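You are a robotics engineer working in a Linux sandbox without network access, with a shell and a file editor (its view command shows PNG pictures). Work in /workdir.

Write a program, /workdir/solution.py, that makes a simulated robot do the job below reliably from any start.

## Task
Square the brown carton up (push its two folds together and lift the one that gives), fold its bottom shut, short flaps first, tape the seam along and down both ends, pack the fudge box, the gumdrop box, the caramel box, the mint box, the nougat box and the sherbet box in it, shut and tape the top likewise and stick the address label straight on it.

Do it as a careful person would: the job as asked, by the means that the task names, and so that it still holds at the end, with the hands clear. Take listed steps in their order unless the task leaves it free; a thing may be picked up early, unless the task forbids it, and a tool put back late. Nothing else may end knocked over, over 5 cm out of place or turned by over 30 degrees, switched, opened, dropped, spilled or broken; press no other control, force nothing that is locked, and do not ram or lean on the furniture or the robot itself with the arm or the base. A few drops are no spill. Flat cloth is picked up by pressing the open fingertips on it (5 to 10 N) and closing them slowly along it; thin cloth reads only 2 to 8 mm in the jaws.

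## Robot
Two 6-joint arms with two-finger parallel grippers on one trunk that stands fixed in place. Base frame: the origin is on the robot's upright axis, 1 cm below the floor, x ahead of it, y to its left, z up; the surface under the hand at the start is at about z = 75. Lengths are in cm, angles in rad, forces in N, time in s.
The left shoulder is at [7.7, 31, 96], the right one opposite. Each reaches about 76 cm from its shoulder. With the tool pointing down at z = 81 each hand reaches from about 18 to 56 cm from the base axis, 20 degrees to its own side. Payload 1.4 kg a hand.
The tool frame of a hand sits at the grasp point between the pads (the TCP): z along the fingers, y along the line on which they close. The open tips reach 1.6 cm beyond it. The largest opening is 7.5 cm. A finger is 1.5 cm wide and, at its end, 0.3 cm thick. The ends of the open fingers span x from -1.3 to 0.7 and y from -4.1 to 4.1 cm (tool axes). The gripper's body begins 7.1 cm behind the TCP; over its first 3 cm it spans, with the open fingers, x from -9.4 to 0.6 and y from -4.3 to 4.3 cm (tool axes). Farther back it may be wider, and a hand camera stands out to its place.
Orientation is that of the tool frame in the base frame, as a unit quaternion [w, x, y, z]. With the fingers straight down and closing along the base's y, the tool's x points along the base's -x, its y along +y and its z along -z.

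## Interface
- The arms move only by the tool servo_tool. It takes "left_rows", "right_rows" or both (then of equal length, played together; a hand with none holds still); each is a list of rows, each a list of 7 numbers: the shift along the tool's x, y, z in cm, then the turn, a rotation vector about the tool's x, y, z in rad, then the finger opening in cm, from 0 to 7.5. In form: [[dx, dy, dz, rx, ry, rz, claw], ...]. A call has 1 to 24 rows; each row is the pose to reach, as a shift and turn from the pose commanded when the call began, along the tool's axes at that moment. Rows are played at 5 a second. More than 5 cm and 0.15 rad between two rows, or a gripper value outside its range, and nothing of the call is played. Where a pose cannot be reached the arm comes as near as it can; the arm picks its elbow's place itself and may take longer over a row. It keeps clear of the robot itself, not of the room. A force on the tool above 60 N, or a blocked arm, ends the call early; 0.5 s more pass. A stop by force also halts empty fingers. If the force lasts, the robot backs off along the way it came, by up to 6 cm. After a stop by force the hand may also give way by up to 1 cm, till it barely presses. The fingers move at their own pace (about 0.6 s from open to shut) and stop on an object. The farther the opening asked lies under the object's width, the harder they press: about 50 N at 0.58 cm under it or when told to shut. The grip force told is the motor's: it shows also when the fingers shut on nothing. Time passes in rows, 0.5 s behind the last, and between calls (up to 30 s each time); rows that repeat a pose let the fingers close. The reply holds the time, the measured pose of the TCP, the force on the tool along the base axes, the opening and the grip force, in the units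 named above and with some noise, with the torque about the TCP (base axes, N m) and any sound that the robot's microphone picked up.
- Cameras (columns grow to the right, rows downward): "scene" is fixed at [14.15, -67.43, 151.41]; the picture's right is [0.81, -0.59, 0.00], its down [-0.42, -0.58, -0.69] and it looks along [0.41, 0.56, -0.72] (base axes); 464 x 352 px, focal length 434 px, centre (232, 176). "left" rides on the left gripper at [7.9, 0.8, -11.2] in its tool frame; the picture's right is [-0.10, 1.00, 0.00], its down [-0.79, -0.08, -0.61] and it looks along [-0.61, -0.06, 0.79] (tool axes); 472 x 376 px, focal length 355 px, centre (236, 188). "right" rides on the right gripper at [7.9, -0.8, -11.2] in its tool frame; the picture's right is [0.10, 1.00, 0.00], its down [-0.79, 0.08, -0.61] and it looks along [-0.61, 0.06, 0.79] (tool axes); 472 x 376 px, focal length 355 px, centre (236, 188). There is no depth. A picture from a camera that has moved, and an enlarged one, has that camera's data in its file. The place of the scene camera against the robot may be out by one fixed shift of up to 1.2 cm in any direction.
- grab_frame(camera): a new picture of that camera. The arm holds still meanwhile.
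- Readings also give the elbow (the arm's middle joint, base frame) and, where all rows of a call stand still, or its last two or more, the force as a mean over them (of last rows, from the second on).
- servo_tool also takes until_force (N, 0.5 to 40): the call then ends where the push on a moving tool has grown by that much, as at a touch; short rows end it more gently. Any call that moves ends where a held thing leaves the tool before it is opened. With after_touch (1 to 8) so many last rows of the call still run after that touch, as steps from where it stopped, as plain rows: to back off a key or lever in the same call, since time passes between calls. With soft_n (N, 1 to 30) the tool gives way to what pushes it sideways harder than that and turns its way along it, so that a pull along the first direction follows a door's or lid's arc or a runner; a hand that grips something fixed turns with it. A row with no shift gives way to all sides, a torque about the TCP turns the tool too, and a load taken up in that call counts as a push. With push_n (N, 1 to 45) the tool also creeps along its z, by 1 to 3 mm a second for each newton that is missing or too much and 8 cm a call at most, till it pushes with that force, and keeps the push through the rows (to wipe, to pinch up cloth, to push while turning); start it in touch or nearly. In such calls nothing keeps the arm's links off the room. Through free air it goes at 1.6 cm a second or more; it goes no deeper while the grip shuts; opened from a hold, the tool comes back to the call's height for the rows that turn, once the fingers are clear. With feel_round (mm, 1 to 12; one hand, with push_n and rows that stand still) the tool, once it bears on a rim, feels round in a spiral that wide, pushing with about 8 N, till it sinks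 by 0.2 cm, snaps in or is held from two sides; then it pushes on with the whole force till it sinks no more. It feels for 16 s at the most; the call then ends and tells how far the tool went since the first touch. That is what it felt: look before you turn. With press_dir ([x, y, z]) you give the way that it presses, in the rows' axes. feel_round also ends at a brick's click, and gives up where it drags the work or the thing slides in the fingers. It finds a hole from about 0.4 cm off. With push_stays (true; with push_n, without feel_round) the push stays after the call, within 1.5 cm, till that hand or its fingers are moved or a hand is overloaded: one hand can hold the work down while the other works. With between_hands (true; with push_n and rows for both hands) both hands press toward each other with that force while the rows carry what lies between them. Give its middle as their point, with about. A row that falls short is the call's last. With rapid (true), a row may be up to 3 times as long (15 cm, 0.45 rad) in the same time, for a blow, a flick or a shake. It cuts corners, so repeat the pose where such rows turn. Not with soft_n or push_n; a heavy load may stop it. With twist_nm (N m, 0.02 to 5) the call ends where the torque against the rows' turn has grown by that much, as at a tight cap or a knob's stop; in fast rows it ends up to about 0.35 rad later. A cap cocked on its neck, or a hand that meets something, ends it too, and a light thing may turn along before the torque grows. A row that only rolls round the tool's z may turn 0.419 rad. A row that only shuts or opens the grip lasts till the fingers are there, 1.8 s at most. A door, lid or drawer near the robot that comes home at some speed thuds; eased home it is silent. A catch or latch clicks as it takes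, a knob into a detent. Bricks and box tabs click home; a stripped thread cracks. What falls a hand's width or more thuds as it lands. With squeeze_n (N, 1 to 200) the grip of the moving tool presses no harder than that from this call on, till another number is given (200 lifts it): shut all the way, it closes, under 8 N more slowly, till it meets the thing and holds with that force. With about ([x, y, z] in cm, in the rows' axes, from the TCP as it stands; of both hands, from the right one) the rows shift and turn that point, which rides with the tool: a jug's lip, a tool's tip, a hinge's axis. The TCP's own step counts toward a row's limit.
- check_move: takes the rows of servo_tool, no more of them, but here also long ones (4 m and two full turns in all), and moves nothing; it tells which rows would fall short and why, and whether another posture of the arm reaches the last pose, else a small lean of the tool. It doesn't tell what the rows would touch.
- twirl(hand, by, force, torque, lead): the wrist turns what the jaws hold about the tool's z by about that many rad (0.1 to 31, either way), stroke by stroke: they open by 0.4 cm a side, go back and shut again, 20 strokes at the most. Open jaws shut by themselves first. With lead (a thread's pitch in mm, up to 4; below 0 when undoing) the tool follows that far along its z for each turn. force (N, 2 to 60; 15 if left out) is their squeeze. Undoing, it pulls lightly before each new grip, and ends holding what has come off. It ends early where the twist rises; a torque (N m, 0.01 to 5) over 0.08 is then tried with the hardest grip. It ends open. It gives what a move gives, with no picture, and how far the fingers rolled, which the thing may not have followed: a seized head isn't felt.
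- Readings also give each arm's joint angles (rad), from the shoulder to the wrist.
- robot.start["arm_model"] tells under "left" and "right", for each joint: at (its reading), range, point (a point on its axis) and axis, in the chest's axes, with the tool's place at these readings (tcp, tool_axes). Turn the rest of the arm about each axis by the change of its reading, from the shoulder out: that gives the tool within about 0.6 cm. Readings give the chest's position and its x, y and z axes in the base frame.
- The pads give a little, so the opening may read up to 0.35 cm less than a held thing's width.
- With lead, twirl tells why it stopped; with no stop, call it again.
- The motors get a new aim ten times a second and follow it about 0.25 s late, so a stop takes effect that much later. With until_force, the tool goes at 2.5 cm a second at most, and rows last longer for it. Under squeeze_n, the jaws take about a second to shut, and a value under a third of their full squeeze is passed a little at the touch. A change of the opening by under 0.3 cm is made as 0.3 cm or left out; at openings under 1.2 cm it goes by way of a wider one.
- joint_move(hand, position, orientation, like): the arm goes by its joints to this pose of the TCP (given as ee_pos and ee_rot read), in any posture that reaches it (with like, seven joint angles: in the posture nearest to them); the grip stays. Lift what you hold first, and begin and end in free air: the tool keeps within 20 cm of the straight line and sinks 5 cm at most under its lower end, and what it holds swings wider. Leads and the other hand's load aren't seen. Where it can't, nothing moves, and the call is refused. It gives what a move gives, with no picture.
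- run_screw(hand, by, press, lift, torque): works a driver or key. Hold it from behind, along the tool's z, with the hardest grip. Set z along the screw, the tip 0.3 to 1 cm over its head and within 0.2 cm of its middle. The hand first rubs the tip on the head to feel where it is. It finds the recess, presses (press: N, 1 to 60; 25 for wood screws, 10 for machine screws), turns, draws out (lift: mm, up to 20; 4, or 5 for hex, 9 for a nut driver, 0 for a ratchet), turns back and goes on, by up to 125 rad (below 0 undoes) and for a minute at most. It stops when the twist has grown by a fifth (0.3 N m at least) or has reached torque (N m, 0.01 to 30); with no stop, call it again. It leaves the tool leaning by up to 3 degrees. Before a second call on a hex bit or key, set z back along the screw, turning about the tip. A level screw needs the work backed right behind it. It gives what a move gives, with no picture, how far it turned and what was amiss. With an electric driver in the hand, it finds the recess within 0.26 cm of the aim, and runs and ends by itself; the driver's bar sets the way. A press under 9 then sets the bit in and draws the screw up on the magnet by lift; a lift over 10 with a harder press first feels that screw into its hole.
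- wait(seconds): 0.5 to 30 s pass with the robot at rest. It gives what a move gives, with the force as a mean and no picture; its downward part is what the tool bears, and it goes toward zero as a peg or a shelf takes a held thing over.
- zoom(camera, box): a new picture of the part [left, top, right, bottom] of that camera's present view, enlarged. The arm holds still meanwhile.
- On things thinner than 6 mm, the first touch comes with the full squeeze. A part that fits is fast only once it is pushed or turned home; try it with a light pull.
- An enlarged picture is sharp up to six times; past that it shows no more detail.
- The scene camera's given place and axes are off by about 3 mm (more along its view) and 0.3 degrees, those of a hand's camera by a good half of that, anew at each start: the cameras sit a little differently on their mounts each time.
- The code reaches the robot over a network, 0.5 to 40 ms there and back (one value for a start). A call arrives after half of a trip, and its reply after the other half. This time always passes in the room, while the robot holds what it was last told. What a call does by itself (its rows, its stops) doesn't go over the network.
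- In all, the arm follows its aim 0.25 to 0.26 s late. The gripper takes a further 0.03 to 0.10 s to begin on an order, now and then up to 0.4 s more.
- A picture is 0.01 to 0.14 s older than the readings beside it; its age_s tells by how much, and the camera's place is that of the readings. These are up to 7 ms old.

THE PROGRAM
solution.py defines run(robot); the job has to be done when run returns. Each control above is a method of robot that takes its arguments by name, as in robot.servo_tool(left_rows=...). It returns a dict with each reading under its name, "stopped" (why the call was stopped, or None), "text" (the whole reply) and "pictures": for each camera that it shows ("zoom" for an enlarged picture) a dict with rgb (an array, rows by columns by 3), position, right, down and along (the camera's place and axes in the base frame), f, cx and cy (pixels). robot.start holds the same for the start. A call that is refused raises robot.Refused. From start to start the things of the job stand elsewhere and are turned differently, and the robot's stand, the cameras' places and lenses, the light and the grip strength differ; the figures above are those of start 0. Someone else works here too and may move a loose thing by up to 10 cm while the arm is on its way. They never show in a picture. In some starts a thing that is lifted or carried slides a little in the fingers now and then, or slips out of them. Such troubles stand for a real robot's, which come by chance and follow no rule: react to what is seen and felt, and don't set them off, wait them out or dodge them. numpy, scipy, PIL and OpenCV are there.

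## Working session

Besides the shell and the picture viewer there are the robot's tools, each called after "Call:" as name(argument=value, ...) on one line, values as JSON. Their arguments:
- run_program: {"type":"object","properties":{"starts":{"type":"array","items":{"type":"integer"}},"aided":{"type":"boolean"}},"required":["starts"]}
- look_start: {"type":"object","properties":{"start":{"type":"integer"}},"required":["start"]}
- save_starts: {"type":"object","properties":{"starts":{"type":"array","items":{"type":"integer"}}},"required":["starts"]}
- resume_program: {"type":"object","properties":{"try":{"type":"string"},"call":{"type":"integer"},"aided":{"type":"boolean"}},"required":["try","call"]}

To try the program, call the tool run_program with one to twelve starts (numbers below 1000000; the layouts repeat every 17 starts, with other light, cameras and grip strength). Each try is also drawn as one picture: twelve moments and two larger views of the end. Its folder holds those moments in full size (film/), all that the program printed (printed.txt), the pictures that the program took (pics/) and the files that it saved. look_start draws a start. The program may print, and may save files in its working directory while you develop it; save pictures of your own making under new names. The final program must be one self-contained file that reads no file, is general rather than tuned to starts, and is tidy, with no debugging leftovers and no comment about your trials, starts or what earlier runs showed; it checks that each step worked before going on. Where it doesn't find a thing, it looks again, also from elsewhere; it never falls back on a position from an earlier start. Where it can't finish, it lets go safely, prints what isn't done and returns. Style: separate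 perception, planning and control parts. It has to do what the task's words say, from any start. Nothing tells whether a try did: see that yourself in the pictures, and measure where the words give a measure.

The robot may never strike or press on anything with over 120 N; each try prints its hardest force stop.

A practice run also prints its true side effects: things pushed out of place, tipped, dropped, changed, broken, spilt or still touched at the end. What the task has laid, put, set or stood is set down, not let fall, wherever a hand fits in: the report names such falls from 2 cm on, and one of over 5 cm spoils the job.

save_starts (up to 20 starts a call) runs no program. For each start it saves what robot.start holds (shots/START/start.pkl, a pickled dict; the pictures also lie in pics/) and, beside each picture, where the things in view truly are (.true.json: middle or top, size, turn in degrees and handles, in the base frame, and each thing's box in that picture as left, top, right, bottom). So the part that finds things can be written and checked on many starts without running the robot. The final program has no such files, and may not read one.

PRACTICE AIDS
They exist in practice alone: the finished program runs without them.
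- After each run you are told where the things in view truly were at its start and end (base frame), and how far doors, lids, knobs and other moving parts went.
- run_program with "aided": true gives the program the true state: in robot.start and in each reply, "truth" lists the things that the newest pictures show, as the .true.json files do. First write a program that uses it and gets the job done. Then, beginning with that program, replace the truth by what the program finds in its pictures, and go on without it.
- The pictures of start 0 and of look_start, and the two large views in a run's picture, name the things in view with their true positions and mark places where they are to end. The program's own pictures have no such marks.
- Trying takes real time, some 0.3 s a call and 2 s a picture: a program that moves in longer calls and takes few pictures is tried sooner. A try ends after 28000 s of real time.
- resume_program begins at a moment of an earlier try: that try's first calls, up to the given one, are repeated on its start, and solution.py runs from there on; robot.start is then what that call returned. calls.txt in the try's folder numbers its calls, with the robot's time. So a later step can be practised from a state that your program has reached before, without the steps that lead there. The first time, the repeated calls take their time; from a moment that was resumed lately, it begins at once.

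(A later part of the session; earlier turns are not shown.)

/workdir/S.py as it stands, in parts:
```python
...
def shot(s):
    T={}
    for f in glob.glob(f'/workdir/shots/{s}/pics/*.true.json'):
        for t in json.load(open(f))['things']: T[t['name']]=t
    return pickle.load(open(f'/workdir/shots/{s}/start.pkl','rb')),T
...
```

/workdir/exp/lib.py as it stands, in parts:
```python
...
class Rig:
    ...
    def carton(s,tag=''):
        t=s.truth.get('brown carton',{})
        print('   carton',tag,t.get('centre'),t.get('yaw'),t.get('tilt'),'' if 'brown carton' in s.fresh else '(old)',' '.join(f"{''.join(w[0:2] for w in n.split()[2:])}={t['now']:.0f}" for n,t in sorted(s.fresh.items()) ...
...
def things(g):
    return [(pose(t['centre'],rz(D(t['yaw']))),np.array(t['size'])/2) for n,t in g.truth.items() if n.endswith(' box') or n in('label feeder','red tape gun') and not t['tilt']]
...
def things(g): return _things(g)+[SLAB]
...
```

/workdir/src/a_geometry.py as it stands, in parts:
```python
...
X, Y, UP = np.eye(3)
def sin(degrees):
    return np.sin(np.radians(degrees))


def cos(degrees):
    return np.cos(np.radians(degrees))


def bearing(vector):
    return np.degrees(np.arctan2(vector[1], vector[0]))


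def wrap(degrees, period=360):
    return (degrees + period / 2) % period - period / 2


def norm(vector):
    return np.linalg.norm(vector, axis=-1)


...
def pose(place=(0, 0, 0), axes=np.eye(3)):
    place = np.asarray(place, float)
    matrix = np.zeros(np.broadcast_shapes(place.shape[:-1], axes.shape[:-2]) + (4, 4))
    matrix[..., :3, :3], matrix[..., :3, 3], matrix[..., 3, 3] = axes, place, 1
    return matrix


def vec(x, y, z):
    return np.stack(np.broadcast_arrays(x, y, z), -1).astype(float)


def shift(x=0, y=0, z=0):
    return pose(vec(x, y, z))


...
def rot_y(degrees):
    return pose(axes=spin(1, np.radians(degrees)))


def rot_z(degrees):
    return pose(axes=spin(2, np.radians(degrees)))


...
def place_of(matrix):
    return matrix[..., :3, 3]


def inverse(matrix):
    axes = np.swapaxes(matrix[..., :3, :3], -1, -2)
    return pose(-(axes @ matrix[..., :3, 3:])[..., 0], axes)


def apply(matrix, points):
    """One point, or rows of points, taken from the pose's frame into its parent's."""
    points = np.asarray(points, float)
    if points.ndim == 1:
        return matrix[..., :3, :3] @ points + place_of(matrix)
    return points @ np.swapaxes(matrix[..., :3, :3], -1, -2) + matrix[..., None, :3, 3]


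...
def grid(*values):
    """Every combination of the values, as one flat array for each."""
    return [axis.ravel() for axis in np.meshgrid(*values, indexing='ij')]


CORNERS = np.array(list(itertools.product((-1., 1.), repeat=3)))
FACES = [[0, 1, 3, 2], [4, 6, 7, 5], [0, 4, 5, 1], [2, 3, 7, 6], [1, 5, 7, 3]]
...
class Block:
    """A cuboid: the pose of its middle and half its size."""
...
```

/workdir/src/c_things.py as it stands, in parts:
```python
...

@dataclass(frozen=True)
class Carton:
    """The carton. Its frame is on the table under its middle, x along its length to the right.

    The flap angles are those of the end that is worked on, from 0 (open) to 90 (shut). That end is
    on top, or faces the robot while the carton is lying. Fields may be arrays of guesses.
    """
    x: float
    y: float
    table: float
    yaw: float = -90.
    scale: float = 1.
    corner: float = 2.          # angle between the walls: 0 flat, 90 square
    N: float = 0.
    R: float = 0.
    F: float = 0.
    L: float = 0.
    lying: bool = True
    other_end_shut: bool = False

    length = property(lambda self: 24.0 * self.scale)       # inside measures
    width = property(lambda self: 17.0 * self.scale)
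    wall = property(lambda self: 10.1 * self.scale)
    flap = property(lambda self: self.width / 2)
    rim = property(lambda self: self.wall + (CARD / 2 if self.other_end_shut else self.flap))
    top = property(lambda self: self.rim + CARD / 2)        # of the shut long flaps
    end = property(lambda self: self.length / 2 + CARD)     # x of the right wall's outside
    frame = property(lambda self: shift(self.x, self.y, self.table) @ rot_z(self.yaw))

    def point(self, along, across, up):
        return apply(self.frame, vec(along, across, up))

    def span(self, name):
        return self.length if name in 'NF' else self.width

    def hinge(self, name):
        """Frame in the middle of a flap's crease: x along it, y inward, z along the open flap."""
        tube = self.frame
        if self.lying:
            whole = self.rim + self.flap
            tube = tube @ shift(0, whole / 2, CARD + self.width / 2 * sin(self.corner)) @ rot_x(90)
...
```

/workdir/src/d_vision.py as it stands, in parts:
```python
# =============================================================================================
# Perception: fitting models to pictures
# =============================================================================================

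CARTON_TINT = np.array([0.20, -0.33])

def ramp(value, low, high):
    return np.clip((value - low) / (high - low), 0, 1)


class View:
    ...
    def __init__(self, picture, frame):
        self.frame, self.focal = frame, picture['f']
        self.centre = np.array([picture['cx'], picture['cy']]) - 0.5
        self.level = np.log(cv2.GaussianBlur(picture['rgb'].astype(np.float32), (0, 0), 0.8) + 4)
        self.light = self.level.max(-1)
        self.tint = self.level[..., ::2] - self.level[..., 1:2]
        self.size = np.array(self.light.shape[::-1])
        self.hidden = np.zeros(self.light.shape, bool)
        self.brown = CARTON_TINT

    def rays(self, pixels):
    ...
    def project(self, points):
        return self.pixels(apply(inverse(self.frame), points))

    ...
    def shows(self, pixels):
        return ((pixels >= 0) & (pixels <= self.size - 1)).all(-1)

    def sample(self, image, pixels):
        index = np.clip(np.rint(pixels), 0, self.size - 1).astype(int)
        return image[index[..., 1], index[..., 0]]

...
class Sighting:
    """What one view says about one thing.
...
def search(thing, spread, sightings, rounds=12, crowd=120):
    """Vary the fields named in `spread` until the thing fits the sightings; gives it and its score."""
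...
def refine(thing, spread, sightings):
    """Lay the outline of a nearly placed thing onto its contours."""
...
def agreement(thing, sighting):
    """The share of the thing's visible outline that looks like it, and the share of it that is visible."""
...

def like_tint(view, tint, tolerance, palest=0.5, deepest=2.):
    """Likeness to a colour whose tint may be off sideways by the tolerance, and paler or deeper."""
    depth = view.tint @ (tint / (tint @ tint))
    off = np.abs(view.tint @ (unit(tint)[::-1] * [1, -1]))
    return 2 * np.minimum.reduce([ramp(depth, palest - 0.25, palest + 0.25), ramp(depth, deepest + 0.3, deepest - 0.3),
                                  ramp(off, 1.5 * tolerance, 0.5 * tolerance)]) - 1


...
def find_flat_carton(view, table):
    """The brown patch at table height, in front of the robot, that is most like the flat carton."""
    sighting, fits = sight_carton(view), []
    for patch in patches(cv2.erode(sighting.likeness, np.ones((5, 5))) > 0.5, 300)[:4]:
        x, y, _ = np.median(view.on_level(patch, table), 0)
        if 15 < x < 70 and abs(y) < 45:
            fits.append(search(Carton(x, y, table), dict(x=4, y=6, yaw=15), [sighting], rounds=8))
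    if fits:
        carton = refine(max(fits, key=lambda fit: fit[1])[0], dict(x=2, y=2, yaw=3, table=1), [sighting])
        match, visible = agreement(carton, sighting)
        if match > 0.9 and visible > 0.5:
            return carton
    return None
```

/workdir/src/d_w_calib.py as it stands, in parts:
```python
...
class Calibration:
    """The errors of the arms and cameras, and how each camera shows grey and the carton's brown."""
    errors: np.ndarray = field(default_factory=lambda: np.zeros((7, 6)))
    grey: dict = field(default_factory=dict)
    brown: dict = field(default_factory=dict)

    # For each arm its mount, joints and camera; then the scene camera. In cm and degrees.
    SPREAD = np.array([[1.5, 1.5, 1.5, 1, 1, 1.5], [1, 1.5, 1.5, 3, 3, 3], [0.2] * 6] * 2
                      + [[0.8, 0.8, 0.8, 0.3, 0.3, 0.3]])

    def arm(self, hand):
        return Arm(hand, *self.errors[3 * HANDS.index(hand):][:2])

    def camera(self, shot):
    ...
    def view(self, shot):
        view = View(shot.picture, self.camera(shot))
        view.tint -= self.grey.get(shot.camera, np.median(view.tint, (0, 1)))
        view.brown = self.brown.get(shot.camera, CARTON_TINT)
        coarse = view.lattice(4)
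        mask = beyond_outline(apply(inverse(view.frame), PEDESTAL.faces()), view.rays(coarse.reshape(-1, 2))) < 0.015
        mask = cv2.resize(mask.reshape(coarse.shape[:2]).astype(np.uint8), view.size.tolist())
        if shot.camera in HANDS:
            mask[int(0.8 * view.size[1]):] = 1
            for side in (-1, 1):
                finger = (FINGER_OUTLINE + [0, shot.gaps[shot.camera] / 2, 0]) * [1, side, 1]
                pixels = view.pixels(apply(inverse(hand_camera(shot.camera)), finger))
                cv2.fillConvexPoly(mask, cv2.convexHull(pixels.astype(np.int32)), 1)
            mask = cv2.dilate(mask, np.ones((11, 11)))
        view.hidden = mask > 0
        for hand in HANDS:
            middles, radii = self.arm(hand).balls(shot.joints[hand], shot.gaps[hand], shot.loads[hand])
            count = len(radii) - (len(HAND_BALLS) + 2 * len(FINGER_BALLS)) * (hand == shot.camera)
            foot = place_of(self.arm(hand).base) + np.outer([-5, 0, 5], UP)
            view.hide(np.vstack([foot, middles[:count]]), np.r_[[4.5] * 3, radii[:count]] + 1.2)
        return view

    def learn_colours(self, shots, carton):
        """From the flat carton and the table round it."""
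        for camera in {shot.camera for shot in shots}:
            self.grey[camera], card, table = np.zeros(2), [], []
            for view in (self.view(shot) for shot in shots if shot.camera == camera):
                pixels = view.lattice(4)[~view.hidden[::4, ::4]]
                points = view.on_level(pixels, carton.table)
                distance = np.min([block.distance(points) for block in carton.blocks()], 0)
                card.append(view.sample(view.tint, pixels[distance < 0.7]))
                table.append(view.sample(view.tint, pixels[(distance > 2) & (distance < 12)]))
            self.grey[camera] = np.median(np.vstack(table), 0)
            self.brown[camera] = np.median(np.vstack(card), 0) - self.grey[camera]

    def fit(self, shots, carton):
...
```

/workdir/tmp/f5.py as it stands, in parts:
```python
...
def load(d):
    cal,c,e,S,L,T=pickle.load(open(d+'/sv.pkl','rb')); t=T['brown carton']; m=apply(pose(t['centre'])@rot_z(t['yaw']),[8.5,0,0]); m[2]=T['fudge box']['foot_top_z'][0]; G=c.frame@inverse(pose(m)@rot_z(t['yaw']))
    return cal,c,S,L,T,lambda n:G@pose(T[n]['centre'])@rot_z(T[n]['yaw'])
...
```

View /workdir/tmp/m.png

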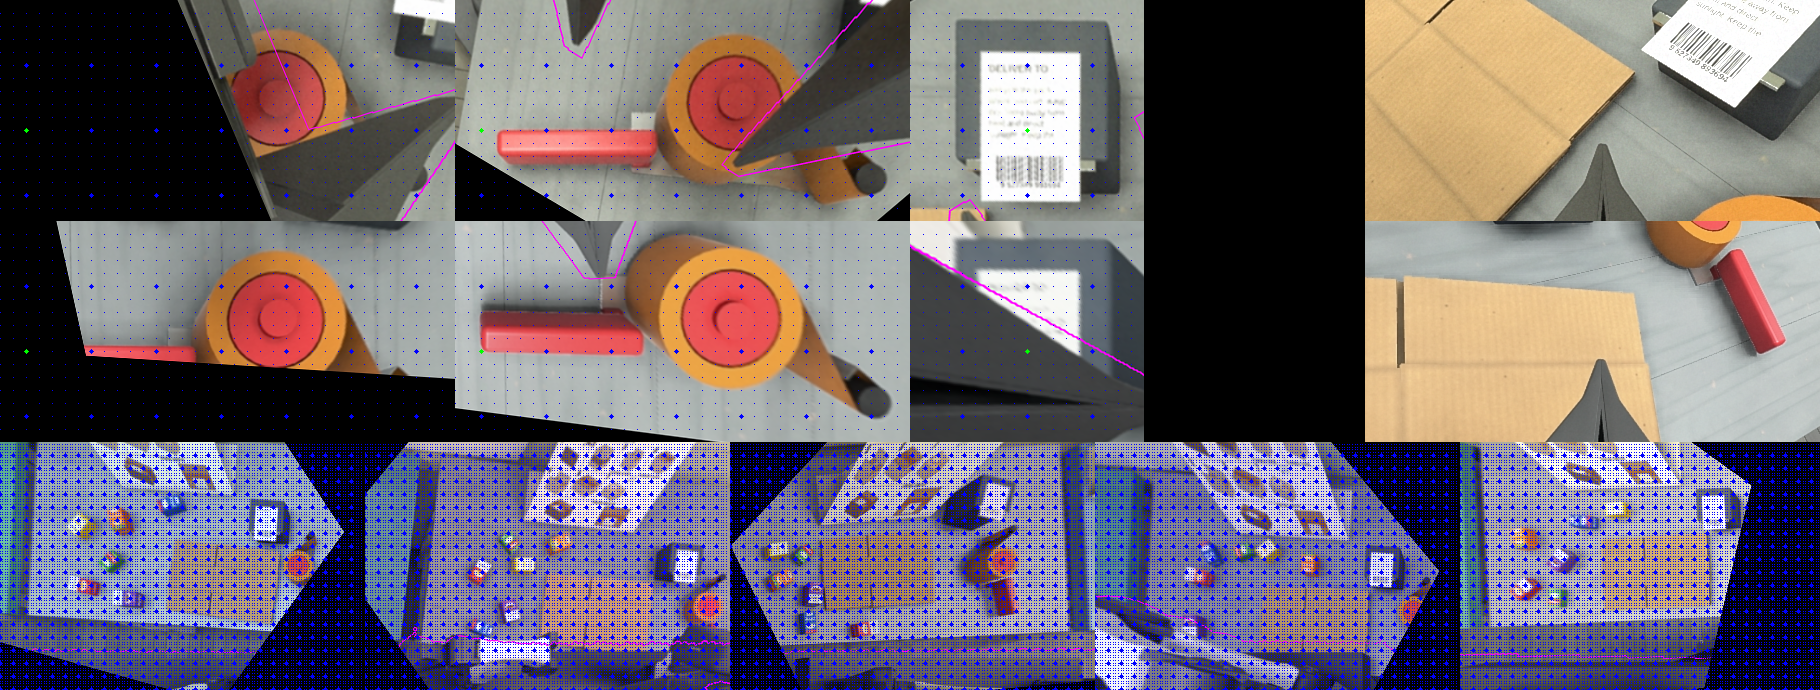

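```bash
cd /workdir; python3 - <<'E'
s=open('src/c_things.py').read()
s=s.replace('''@dataclass(frozen=True)
class Carton:
    """The carton. Its frame is on the table under its middle, x along its length to the right.
''','''def rectangle(length, width):
    return CORNERS[FACES[-1]] * [length / 2, width / 2, 0]


@dataclass(frozen=True)
class Thing:
    """Something on the table. While it is being looked for, its fields may be arrays of guesses."""
    x: float
    y: float
    table: float
    yaw: float
    scale: float = 1.

    frame = property(lambda self: shift(self.x, self.y, self.table) @ rot_z(self.yaw))
    place = property(lambda self: vec(self.x, self.y, self.table))

    def point(self, along, across, up):
        return self.place + (self.frame[..., :3, :3] @ vec(along, across, up)[..., None])[..., 0]

    def way(self, along, across, up):
        return self.point(along, across, up) - self.place

    def moved_to(self, frame):
        return replace(self, x=frame[0, 3], y=frame[1, 3], yaw=bearing(frame[:3, 0]))


@dataclass(frozen=True)
class Carton(Thing):
    """The carton. Its frame is on the table under its middle, x along its length to the right.
''').replace(''' Fields may be arrays of guesses.
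    """
    x: float
    y: float
    table: float
    yaw: float = -90.
    scale: float = 1.
''','''
    """
''').replace('''    frame = property(lambda self: shift(self.x, self.y, self.table) @ rot_z(self.yaw))

    def point(self, along, across, up):
        return apply(self.frame, vec(along, across, up))
''','')
s+='''@dataclass(frozen=True)
class Box(Thing):
    """A box of sweets, with x along its longer side on the table."""
    shape: tuple = (7.5, 5., 3.)

    size = property(lambda self: np.multiply.outer(self.scale, self.shape))
    middle = property(lambda self: self.frame @ shift(z=self.size[..., 2] / 2))

    def blocks(self):
        return [Block(self.middle, self.size / 2)]

    def faces(self):
        return self.blocks()[0].faces()


# In the order of packing: the usual size, the hue of the box and that of the band on it.
BOXES = {'fudge': ((8.0, 5.2, 3.4), 55, -55), 'gumdrop': ((7.8, 5.0, 2.8), 0, -88),
         'caramel': ((7.5, 5.0, 3.25), -53, -130), 'mint': ((7.05, 4.55, 2.2), -128, 0),
         'nougat': ((8.0, 4.45, 2.8), 128, 0), 'sherbet': ((7.25, 4.8, 3.0), -87, -87)}


@dataclass(frozen=True)
class Gun(Thing):
    """The tape gun on its side. Its own frame is at the handle's end, in the middle of the tape's width."""
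    HALF_WIDTH = 2.9
    ROLLER, ROLLER_RADIUS = np.array([29.45, -3.3, 0]), 1.25
    ROLL = np.array([19.2, 2.5, 0])
    WEIGHT, WEIGHT_AT = 4.3, np.array([18.5, 1, 0])
    BALLS = np.array([[1, 0, 0, 1.7], [4, 0, 0, 1.7], [7, 0, 0, 1.7], [21.6, 2.5, 0, 3.4], [16.8, 2.5, 0, 3.4],
                      [19.2, 4.9, 0, 3.4], [19.2, 0, 0, 3.4], [25, -1.5, 0, 3], [28.6, -2, 0, 2.7]])

    own_frame = property(lambda self: self.frame @ shift(z=self.HALF_WIDTH))

    def blocks(self):
        return [Block(self.own_frame @ shift(6.2, 0, -0.7), vec(6.2, 1.1, 1.9)),
                Block(self.own_frame @ shift(19.2, 2.3), vec(5.3, 5.5, 2.9)),
                Block(self.own_frame @ shift(27.5, -1.5), vec(3.2, 3.1, 2.9))]

    def faces(self):
        """The red parts: the handle and the hub of the roll."""
        hub = self.own_frame[..., None, :, :] @ pose(self.ROLL + 2.5 * UP) @ rot_z(np.arange(0, 180, 30))
        return np.concatenate([self.blocks()[0].faces(), apply(hub, rectangle(7.4, 2))], -3)


@dataclass(frozen=True)
class Label(Thing):
    """The label, with x along it away from the end that overhangs its feeder."""
    height: float = 7.5
    LENGTH, WIDTH = 11.4, 7.6

    def blocks(self):
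        return [Block(self.frame @ shift(2.6, 0, self.height / 2), vec(5.9, 6, self.height / 2)),
                Block(self.frame @ shift(z=self.height), vec(self.LENGTH / 2, self.WIDTH / 2, 0.5))]

    def faces(self):
        return apply(self.frame @ shift(z=self.height), rectangle(self.LENGTH, self.WIDTH))[..., None, :, :]


@dataclass(frozen=True)
class Board(Thing):
    """The leaning board with the instructions. Its frame is on its front edge, x away from the robot."""

    def blocks(self):
        return [Block(self.frame @ rot_y(28) @ shift(10, 0, 15), vec(10, 26, 15)),
                Block(self.frame @ shift(30, 0, 40), vec(10, 90, 40))]


'''
open('src/c_things.py','w').write(s)
s=open('src/d_vision.py').read()
a=s.index('def like_tint')
open('src/d_vision.py','w').write(s[:a].replace("        self.brown = CARTON_TINT\n","        self.brown, self.table_light = CARTON_TINT, np.median(self.light)\n"))
f='''# =============================================================================================
# Perception: finding the things
# =============================================================================================

'''+s[a:].replace("Carton(x, y, table)","Carton(x, y, table, -90)")+'''def like_hue(view, hue, least=0.3):
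    """From 0 to 1. Orange has to be deep, as the carton is a pale orange."""
    off = np.abs(wrap(np.degrees(np.arctan2(view.tint[..., 1], view.tint[..., 0])) - hue))
    near_brown = like_tint(view, view.brown, 0.11, deepest=1.6) > 0
    return ramp(off, 28, 14) * ramp(norm(view.tint), 0.4 * least, 1.6 * least) * ~near_brown


def best_contrast(guesses, views, images, inside, outside):
    """The guess for which the images, over all views, are highest at `inside` against `outside`."""
    points = apply(guesses.frame, np.vstack([inside, outside])).astype(np.float32)
    total, count = np.zeros((2, len(points)))
    for view, image in zip(views, images):
        pixels = view.project(points)
        values = np.where(view.shows(pixels), view.sample(np.where(view.hidden, np.nan, image), pixels), np.nan)
        steps = np.clip(values[:, :len(inside)] - values[:, len(inside):], -1, 1)
        total, count = total + np.nansum(steps, 1), count + np.isfinite(steps).sum(1)
    contrast = total / (count + 0.25 * len(inside) * np.sqrt(len(views)))
    return guesses.moved_to(guesses.frame[contrast.argmax()]), contrast.max()


def best_views(thing, views, most=5):
    """The views that show the thing whole and largest."""
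    corners = thing.faces().reshape(-1, 3)

    def worth(view):
        pixels = view.project(corners)
        share = (view.shows(pixels) & ~view.sample(view.hidden, pixels)).mean()
        return (share - 0.55) * min(10., view.focal / norm(place_of(view.frame) - thing.place))

    return [view for view in sorted(views, key=worth)[::-1][:most] if worth(view) > 0]


def fit_seed(seed, spread, views, likeness):
    """Fit a roughly found thing; gives it and its score, or None if the pictures do not bear it out."""
    sightings = [Sighting(view, likeness(view)) for view in best_views(seed, views)]
    if not sightings:
        return None, 0
    thing, score = search(seed, spread, sightings)
    thing = refine(thing, {name: 3 if name == 'yaw' else sigma / 3 for name, sigma in spread.items()}, sightings)
    if np.median([agreement(thing, sighting)[0] for sighting in sightings]) < 0.7:
        return None, 0
    return thing, score


def around(thing, reach, step, yaws):
    """Guesses within reach of a thing."""
    offsets = np.arange(-reach, reach + 0.1, step)
    x, y, yaw = grid(thing.x + offsets, thing.y + offsets, thing.yaw + np.asarray(yaws))
    return replace(thing, x=x, y=y, yaw=yaw)


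def ring(radius, height, count=8):
    angles = np.arange(count) * 360 / count
    return vec(radius * cos(angles), radius * sin(angles), height)


def find_box(name, expected, reach, views, others):
    """The named box within reach of where it is expected, but not on one of the other things."""
    shape, hue, band_hue = BOXES[name]
    guesses = around(expected, reach, 1, [0])
    free = np.all([block.distance(guesses.place + UP) > 1.5 for thing in others for block in thing.blocks()], 0)
    guesses = replace(guesses, x=guesses.x[free], y=guesses.y[free], yaw=expected.yaw)
    seed, contrast = best_contrast(guesses, views, [like_hue(view, hue) for view in views],
                                   np.vstack([ring(1.3, 2), ring(2.6, 1.5)]), ring(6.5, 2, 16))
    if contrast < 0.1:
        return None

    def likeness(view):
        coloured = np.maximum(like_hue(view, hue), like_hue(view, band_hue))
        white = ramp(view.light - view.table_light, 0.1, 0.25) * (norm(view.tint) < 0.25)
        return np.where(coloured > 0.5, 2 * coloured - 1, (2 * coloured - 1) * (1 - white))

    fits = [fit_seed(replace(seed, shape=tuple(shape[index] for index in order)),
                     dict(x=1.2, y=1.2, yaw=50, scale=0.05), views, likeness)
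            for order in ((0, 1, 2), (0, 2, 1), (1, 2, 0))]
    return fits[np.argmax(np.array([score for _, score in fits]) * [1.15, 1, 1])][0]


def find_gun(expected, reach, views):
    along = np.arange(1, 12, 1.5)
    inside = np.vstack([vec(along, 0, 3.5), Gun.ROLL + ring(2.5, 5.4)])
    outside = np.vstack([vec(along, 4 * (-1) ** np.arange(8), 3.5), Gun.ROLL + ring(5, 5.4)])
    seed, contrast = best_contrast(around(expected, reach, 1.5, range(-60, 61, 8)), views,
                                   [like_hue(view, 0, 0.25) for view in views], inside, outside)
    if contrast < 0.35:
        return None
    return fit_seed(seed, dict(x=1, y=1.5, yaw=5), views, lambda view: 2 * like_hue(view, 0, 0.25) - 1)[0]


def like_paper(view, label):
    light = cv2.morphologyEx(view.level.min(-1), cv2.MORPH_CLOSE, np.ones((5, 5)))
    spots = view.project(label.point(*grid(np.arange(-5, 6), np.arange(-3, 4), label.height)))
    white = np.percentile(view.sample(light, spots), 85)
    return 2 * ramp(light, white - 0.3, white - 0.05) - 1


def find_label(expected, reach, views):
    """The white label against the dark top of its feeder."""
    along, across = grid([-2, 0.3, 2.6, 4.8], [-1, 1])
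    inside = np.vstack([vec(along, 3 * across, expected.height), vec(4.8, [-2.5, 0, 2.5], expected.height),
                        vec(-4.8, [-3, 3], expected.height)])
    outside = np.vstack([vec(along, 4.8 * across, expected.height), vec(7, [-2.5, 0, 2.5, -4.8, 4.8], expected.height)])
    seed, contrast = best_contrast(around(expected, reach, 1.2, range(-60, 61, 10)), views,
                                   [view.level.min(-1) - np.minimum(norm(view.tint), 0.3) * 0 for view in views], inside, outside)
    if contrast < 0.4:
        return None
    return fit_seed(seed, dict(x=1, y=1, yaw=6, height=0.2), views, lambda view: like_paper(view, seed))[0]


def find_edge(start, yaw, distances, length, views):
    """A straight line on the table where it gets darker, going outward from `start` in the direction `yaw`."""
    distance, turn = grid(distances, range(-16, 17, 2))
    guesses = Thing(start[0] + distance * cos(yaw), start[1] + distance * sin(yaw), start[2], yaw + turn)
    along = np.linspace(-length / 2, length / 2, 24)
    return best_contrast(guesses, views, [4 * view.level[..., 1] for view in views],
                         vec(-0.8, along, 0), vec(0.8, along, 0))


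'''
open('src/e_find.py','w').write(f)
s=open('src/d_w_calib.py').read()
s=s.replace("""        view.tint -= self.grey.get(shot.camera, np.median(view.tint, (0, 1)))
        view.brown = self.brown.get(shot.camera, CARTON_TINT)
""","""        unlearnt = np.median(view.tint, (0, 1)), view.brown, view.table_light
        view.grey, view.brown, view.table_light = self.colours.get(shot.camera, unlearnt)
        view.tint -= view.grey
""").replace("""    grey: dict = field(default_factory=dict)
    brown: dict = field(default_factory=dict)
""","""    colours: dict = field(default_factory=dict)
""").replace("self.grey[camera], card, table = np.zeros(2), [], []","card, table = [], []").replace("""                card.append(view.sample(view.tint, pixels[distance < 0.7]))
                table.append(view.sample(view.tint, pixels[(distance > 2) & (distance < 12)]))
            self.grey[camera] = np.median(np.vstack(table), 0)
            self.brown[camera] = np.median(np.vstack(card), 0) - self.grey[camera]
""","""                colours = view.sample(np.dstack([view.tint + view.grey, view.light]), pixels)
                card.append(colours[distance < 0.7])
                table.append(colours[(distance > 2) & (distance < 12)])
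            card, table = np.median(np.vstack(card), 0), np.median(np.vstack(table), 0)
            self.colours[camera] = table[:2], card[:2] - table[:2], table[2]
""")
open('src/d_w_calib.py','w').write(s)
s=open('src/d_vision.py').read().replace("self.brown, self.table_light = CARTON_TINT, np.median(self.light)","self.grey, self.brown, self.table_light = np.zeros(2), CARTON_TINT, np.median(self.light)"); open('src/d_vision.py','w').write(s)
s=open('src/e_find.py').read().replace("[view.level.min(-1) - np.minimum(norm(view.tint), 0.3) * 0 for view in views]","[view.light for view in views]"); open('src/e_find.py','w').write(s)
E
cat > tmp/f6.py <<'E'
from tmp.f5 import *
def err(t,F,per=360):
    if t is None: return 'NONE'
    E=inverse(F)@t.frame; return '%.1f,%.1f,%.0f'%(E[0,3],E[1,3],wrap(bearing(E[:3,0]),per))
for d in DS:
    cal,c,S,L,T,W=load(d); V=[cal.view(s) for s in S[1:]]; t0=time.time(); R=[v for v,s in zip(V,S[1:]) if s.camera!='left']; Lf=[v for v,s in zip(V,S[1:]) if s.camera!='right']
    g=find_gun(Gun(c.x-13,c.y-40,c.table,0),21,R); l=find_label(Label(c.x+20,c.y-28,c.table,0),18,R); t1=time.time()
    o=d[-7:]+' gun '+err(g,W('red tape gun')@shift(-15.35,-1.69))+' lab '+err(l,W('address label')@rot_z(90))+' h%.1f |'%l.height; others=[g,l]
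    for n in 'fudge nougat sherbet caramel mint gumdrop'.split():
        b=find_box(n,Box(c.x+5,c.y+25,c.table,0),34,Lf,others); o+=' '+err(b,W(n+' box')@rot_z(90),180)
        if b: others.append(b); o+=',%+.1f'%(b.size[2]-T[n+' box']['size'][2])
    t2=time.time(); print(o,round(t1-t0),round(t2-t1))
    E=[find_edge(c.place+[10,0,0],90,np.arange(30,80,.7),50,V),find_edge(c.place+[10,0,0],-90,np.arange(40,80,.7),50,V),find_edge(c.place,180,np.arange(13,30,.7),90,V),find_edge(c.place+[0,6,0],180,-np.arange(16,45,.7),40,V)]
    print('    ',[(round(e.x),round(e.y),round(e.yaw),round(float(k),2)) for e,k in E],T['leaflet']['centre'][0]-9.6 if 'leaflet' in T else '')
E
PYTHONPATH=$PYTHONPATH:. python3 tmp/f6.py
```

```text
Traceback (most recent call last):
  File "/workdir/tmp/f6.py", line 6, in <module>
    cal,c,S,L,T,W=load(d); V=[cal.view(s) for s in S[1:]]; t0=time.time(); R=[v for v,s in zip(V,S[1:]) if s.camera!='left']; Lf=[v for v,s in zip(V,S[1:]) if s.camera!='right']
                              ~~~~~~~~^^^
  File "/workdir/src/d_w_calib.py", line 43, in view
    view.grey, view.brown, view.table_light = self.colours.get(shot.camera, unlearnt)
                                              ^^^^^^^^^^^^
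AttributeError: 'Calibration' object has no attribute 'colours'
```

```bash
cd /workdir && ls && wc -l src/*.py
```

```text
S.py
__pycache__
build
dry.py
dry2.py
dv.py
exp
fake.py
mk
mont.py
pics
runs
shots
solution.py
src
start0
tmp
  144 src/a_geometry.py
   96 src/b_arm.py
  162 src/c_things.py
  210 src/d_vision.py
  100 src/d_w_calib.py
  157 src/e_find.py
  115 src/f_planning.py
  112 src/h_control.py
   17 src/z_dev.py
 1113 total
```

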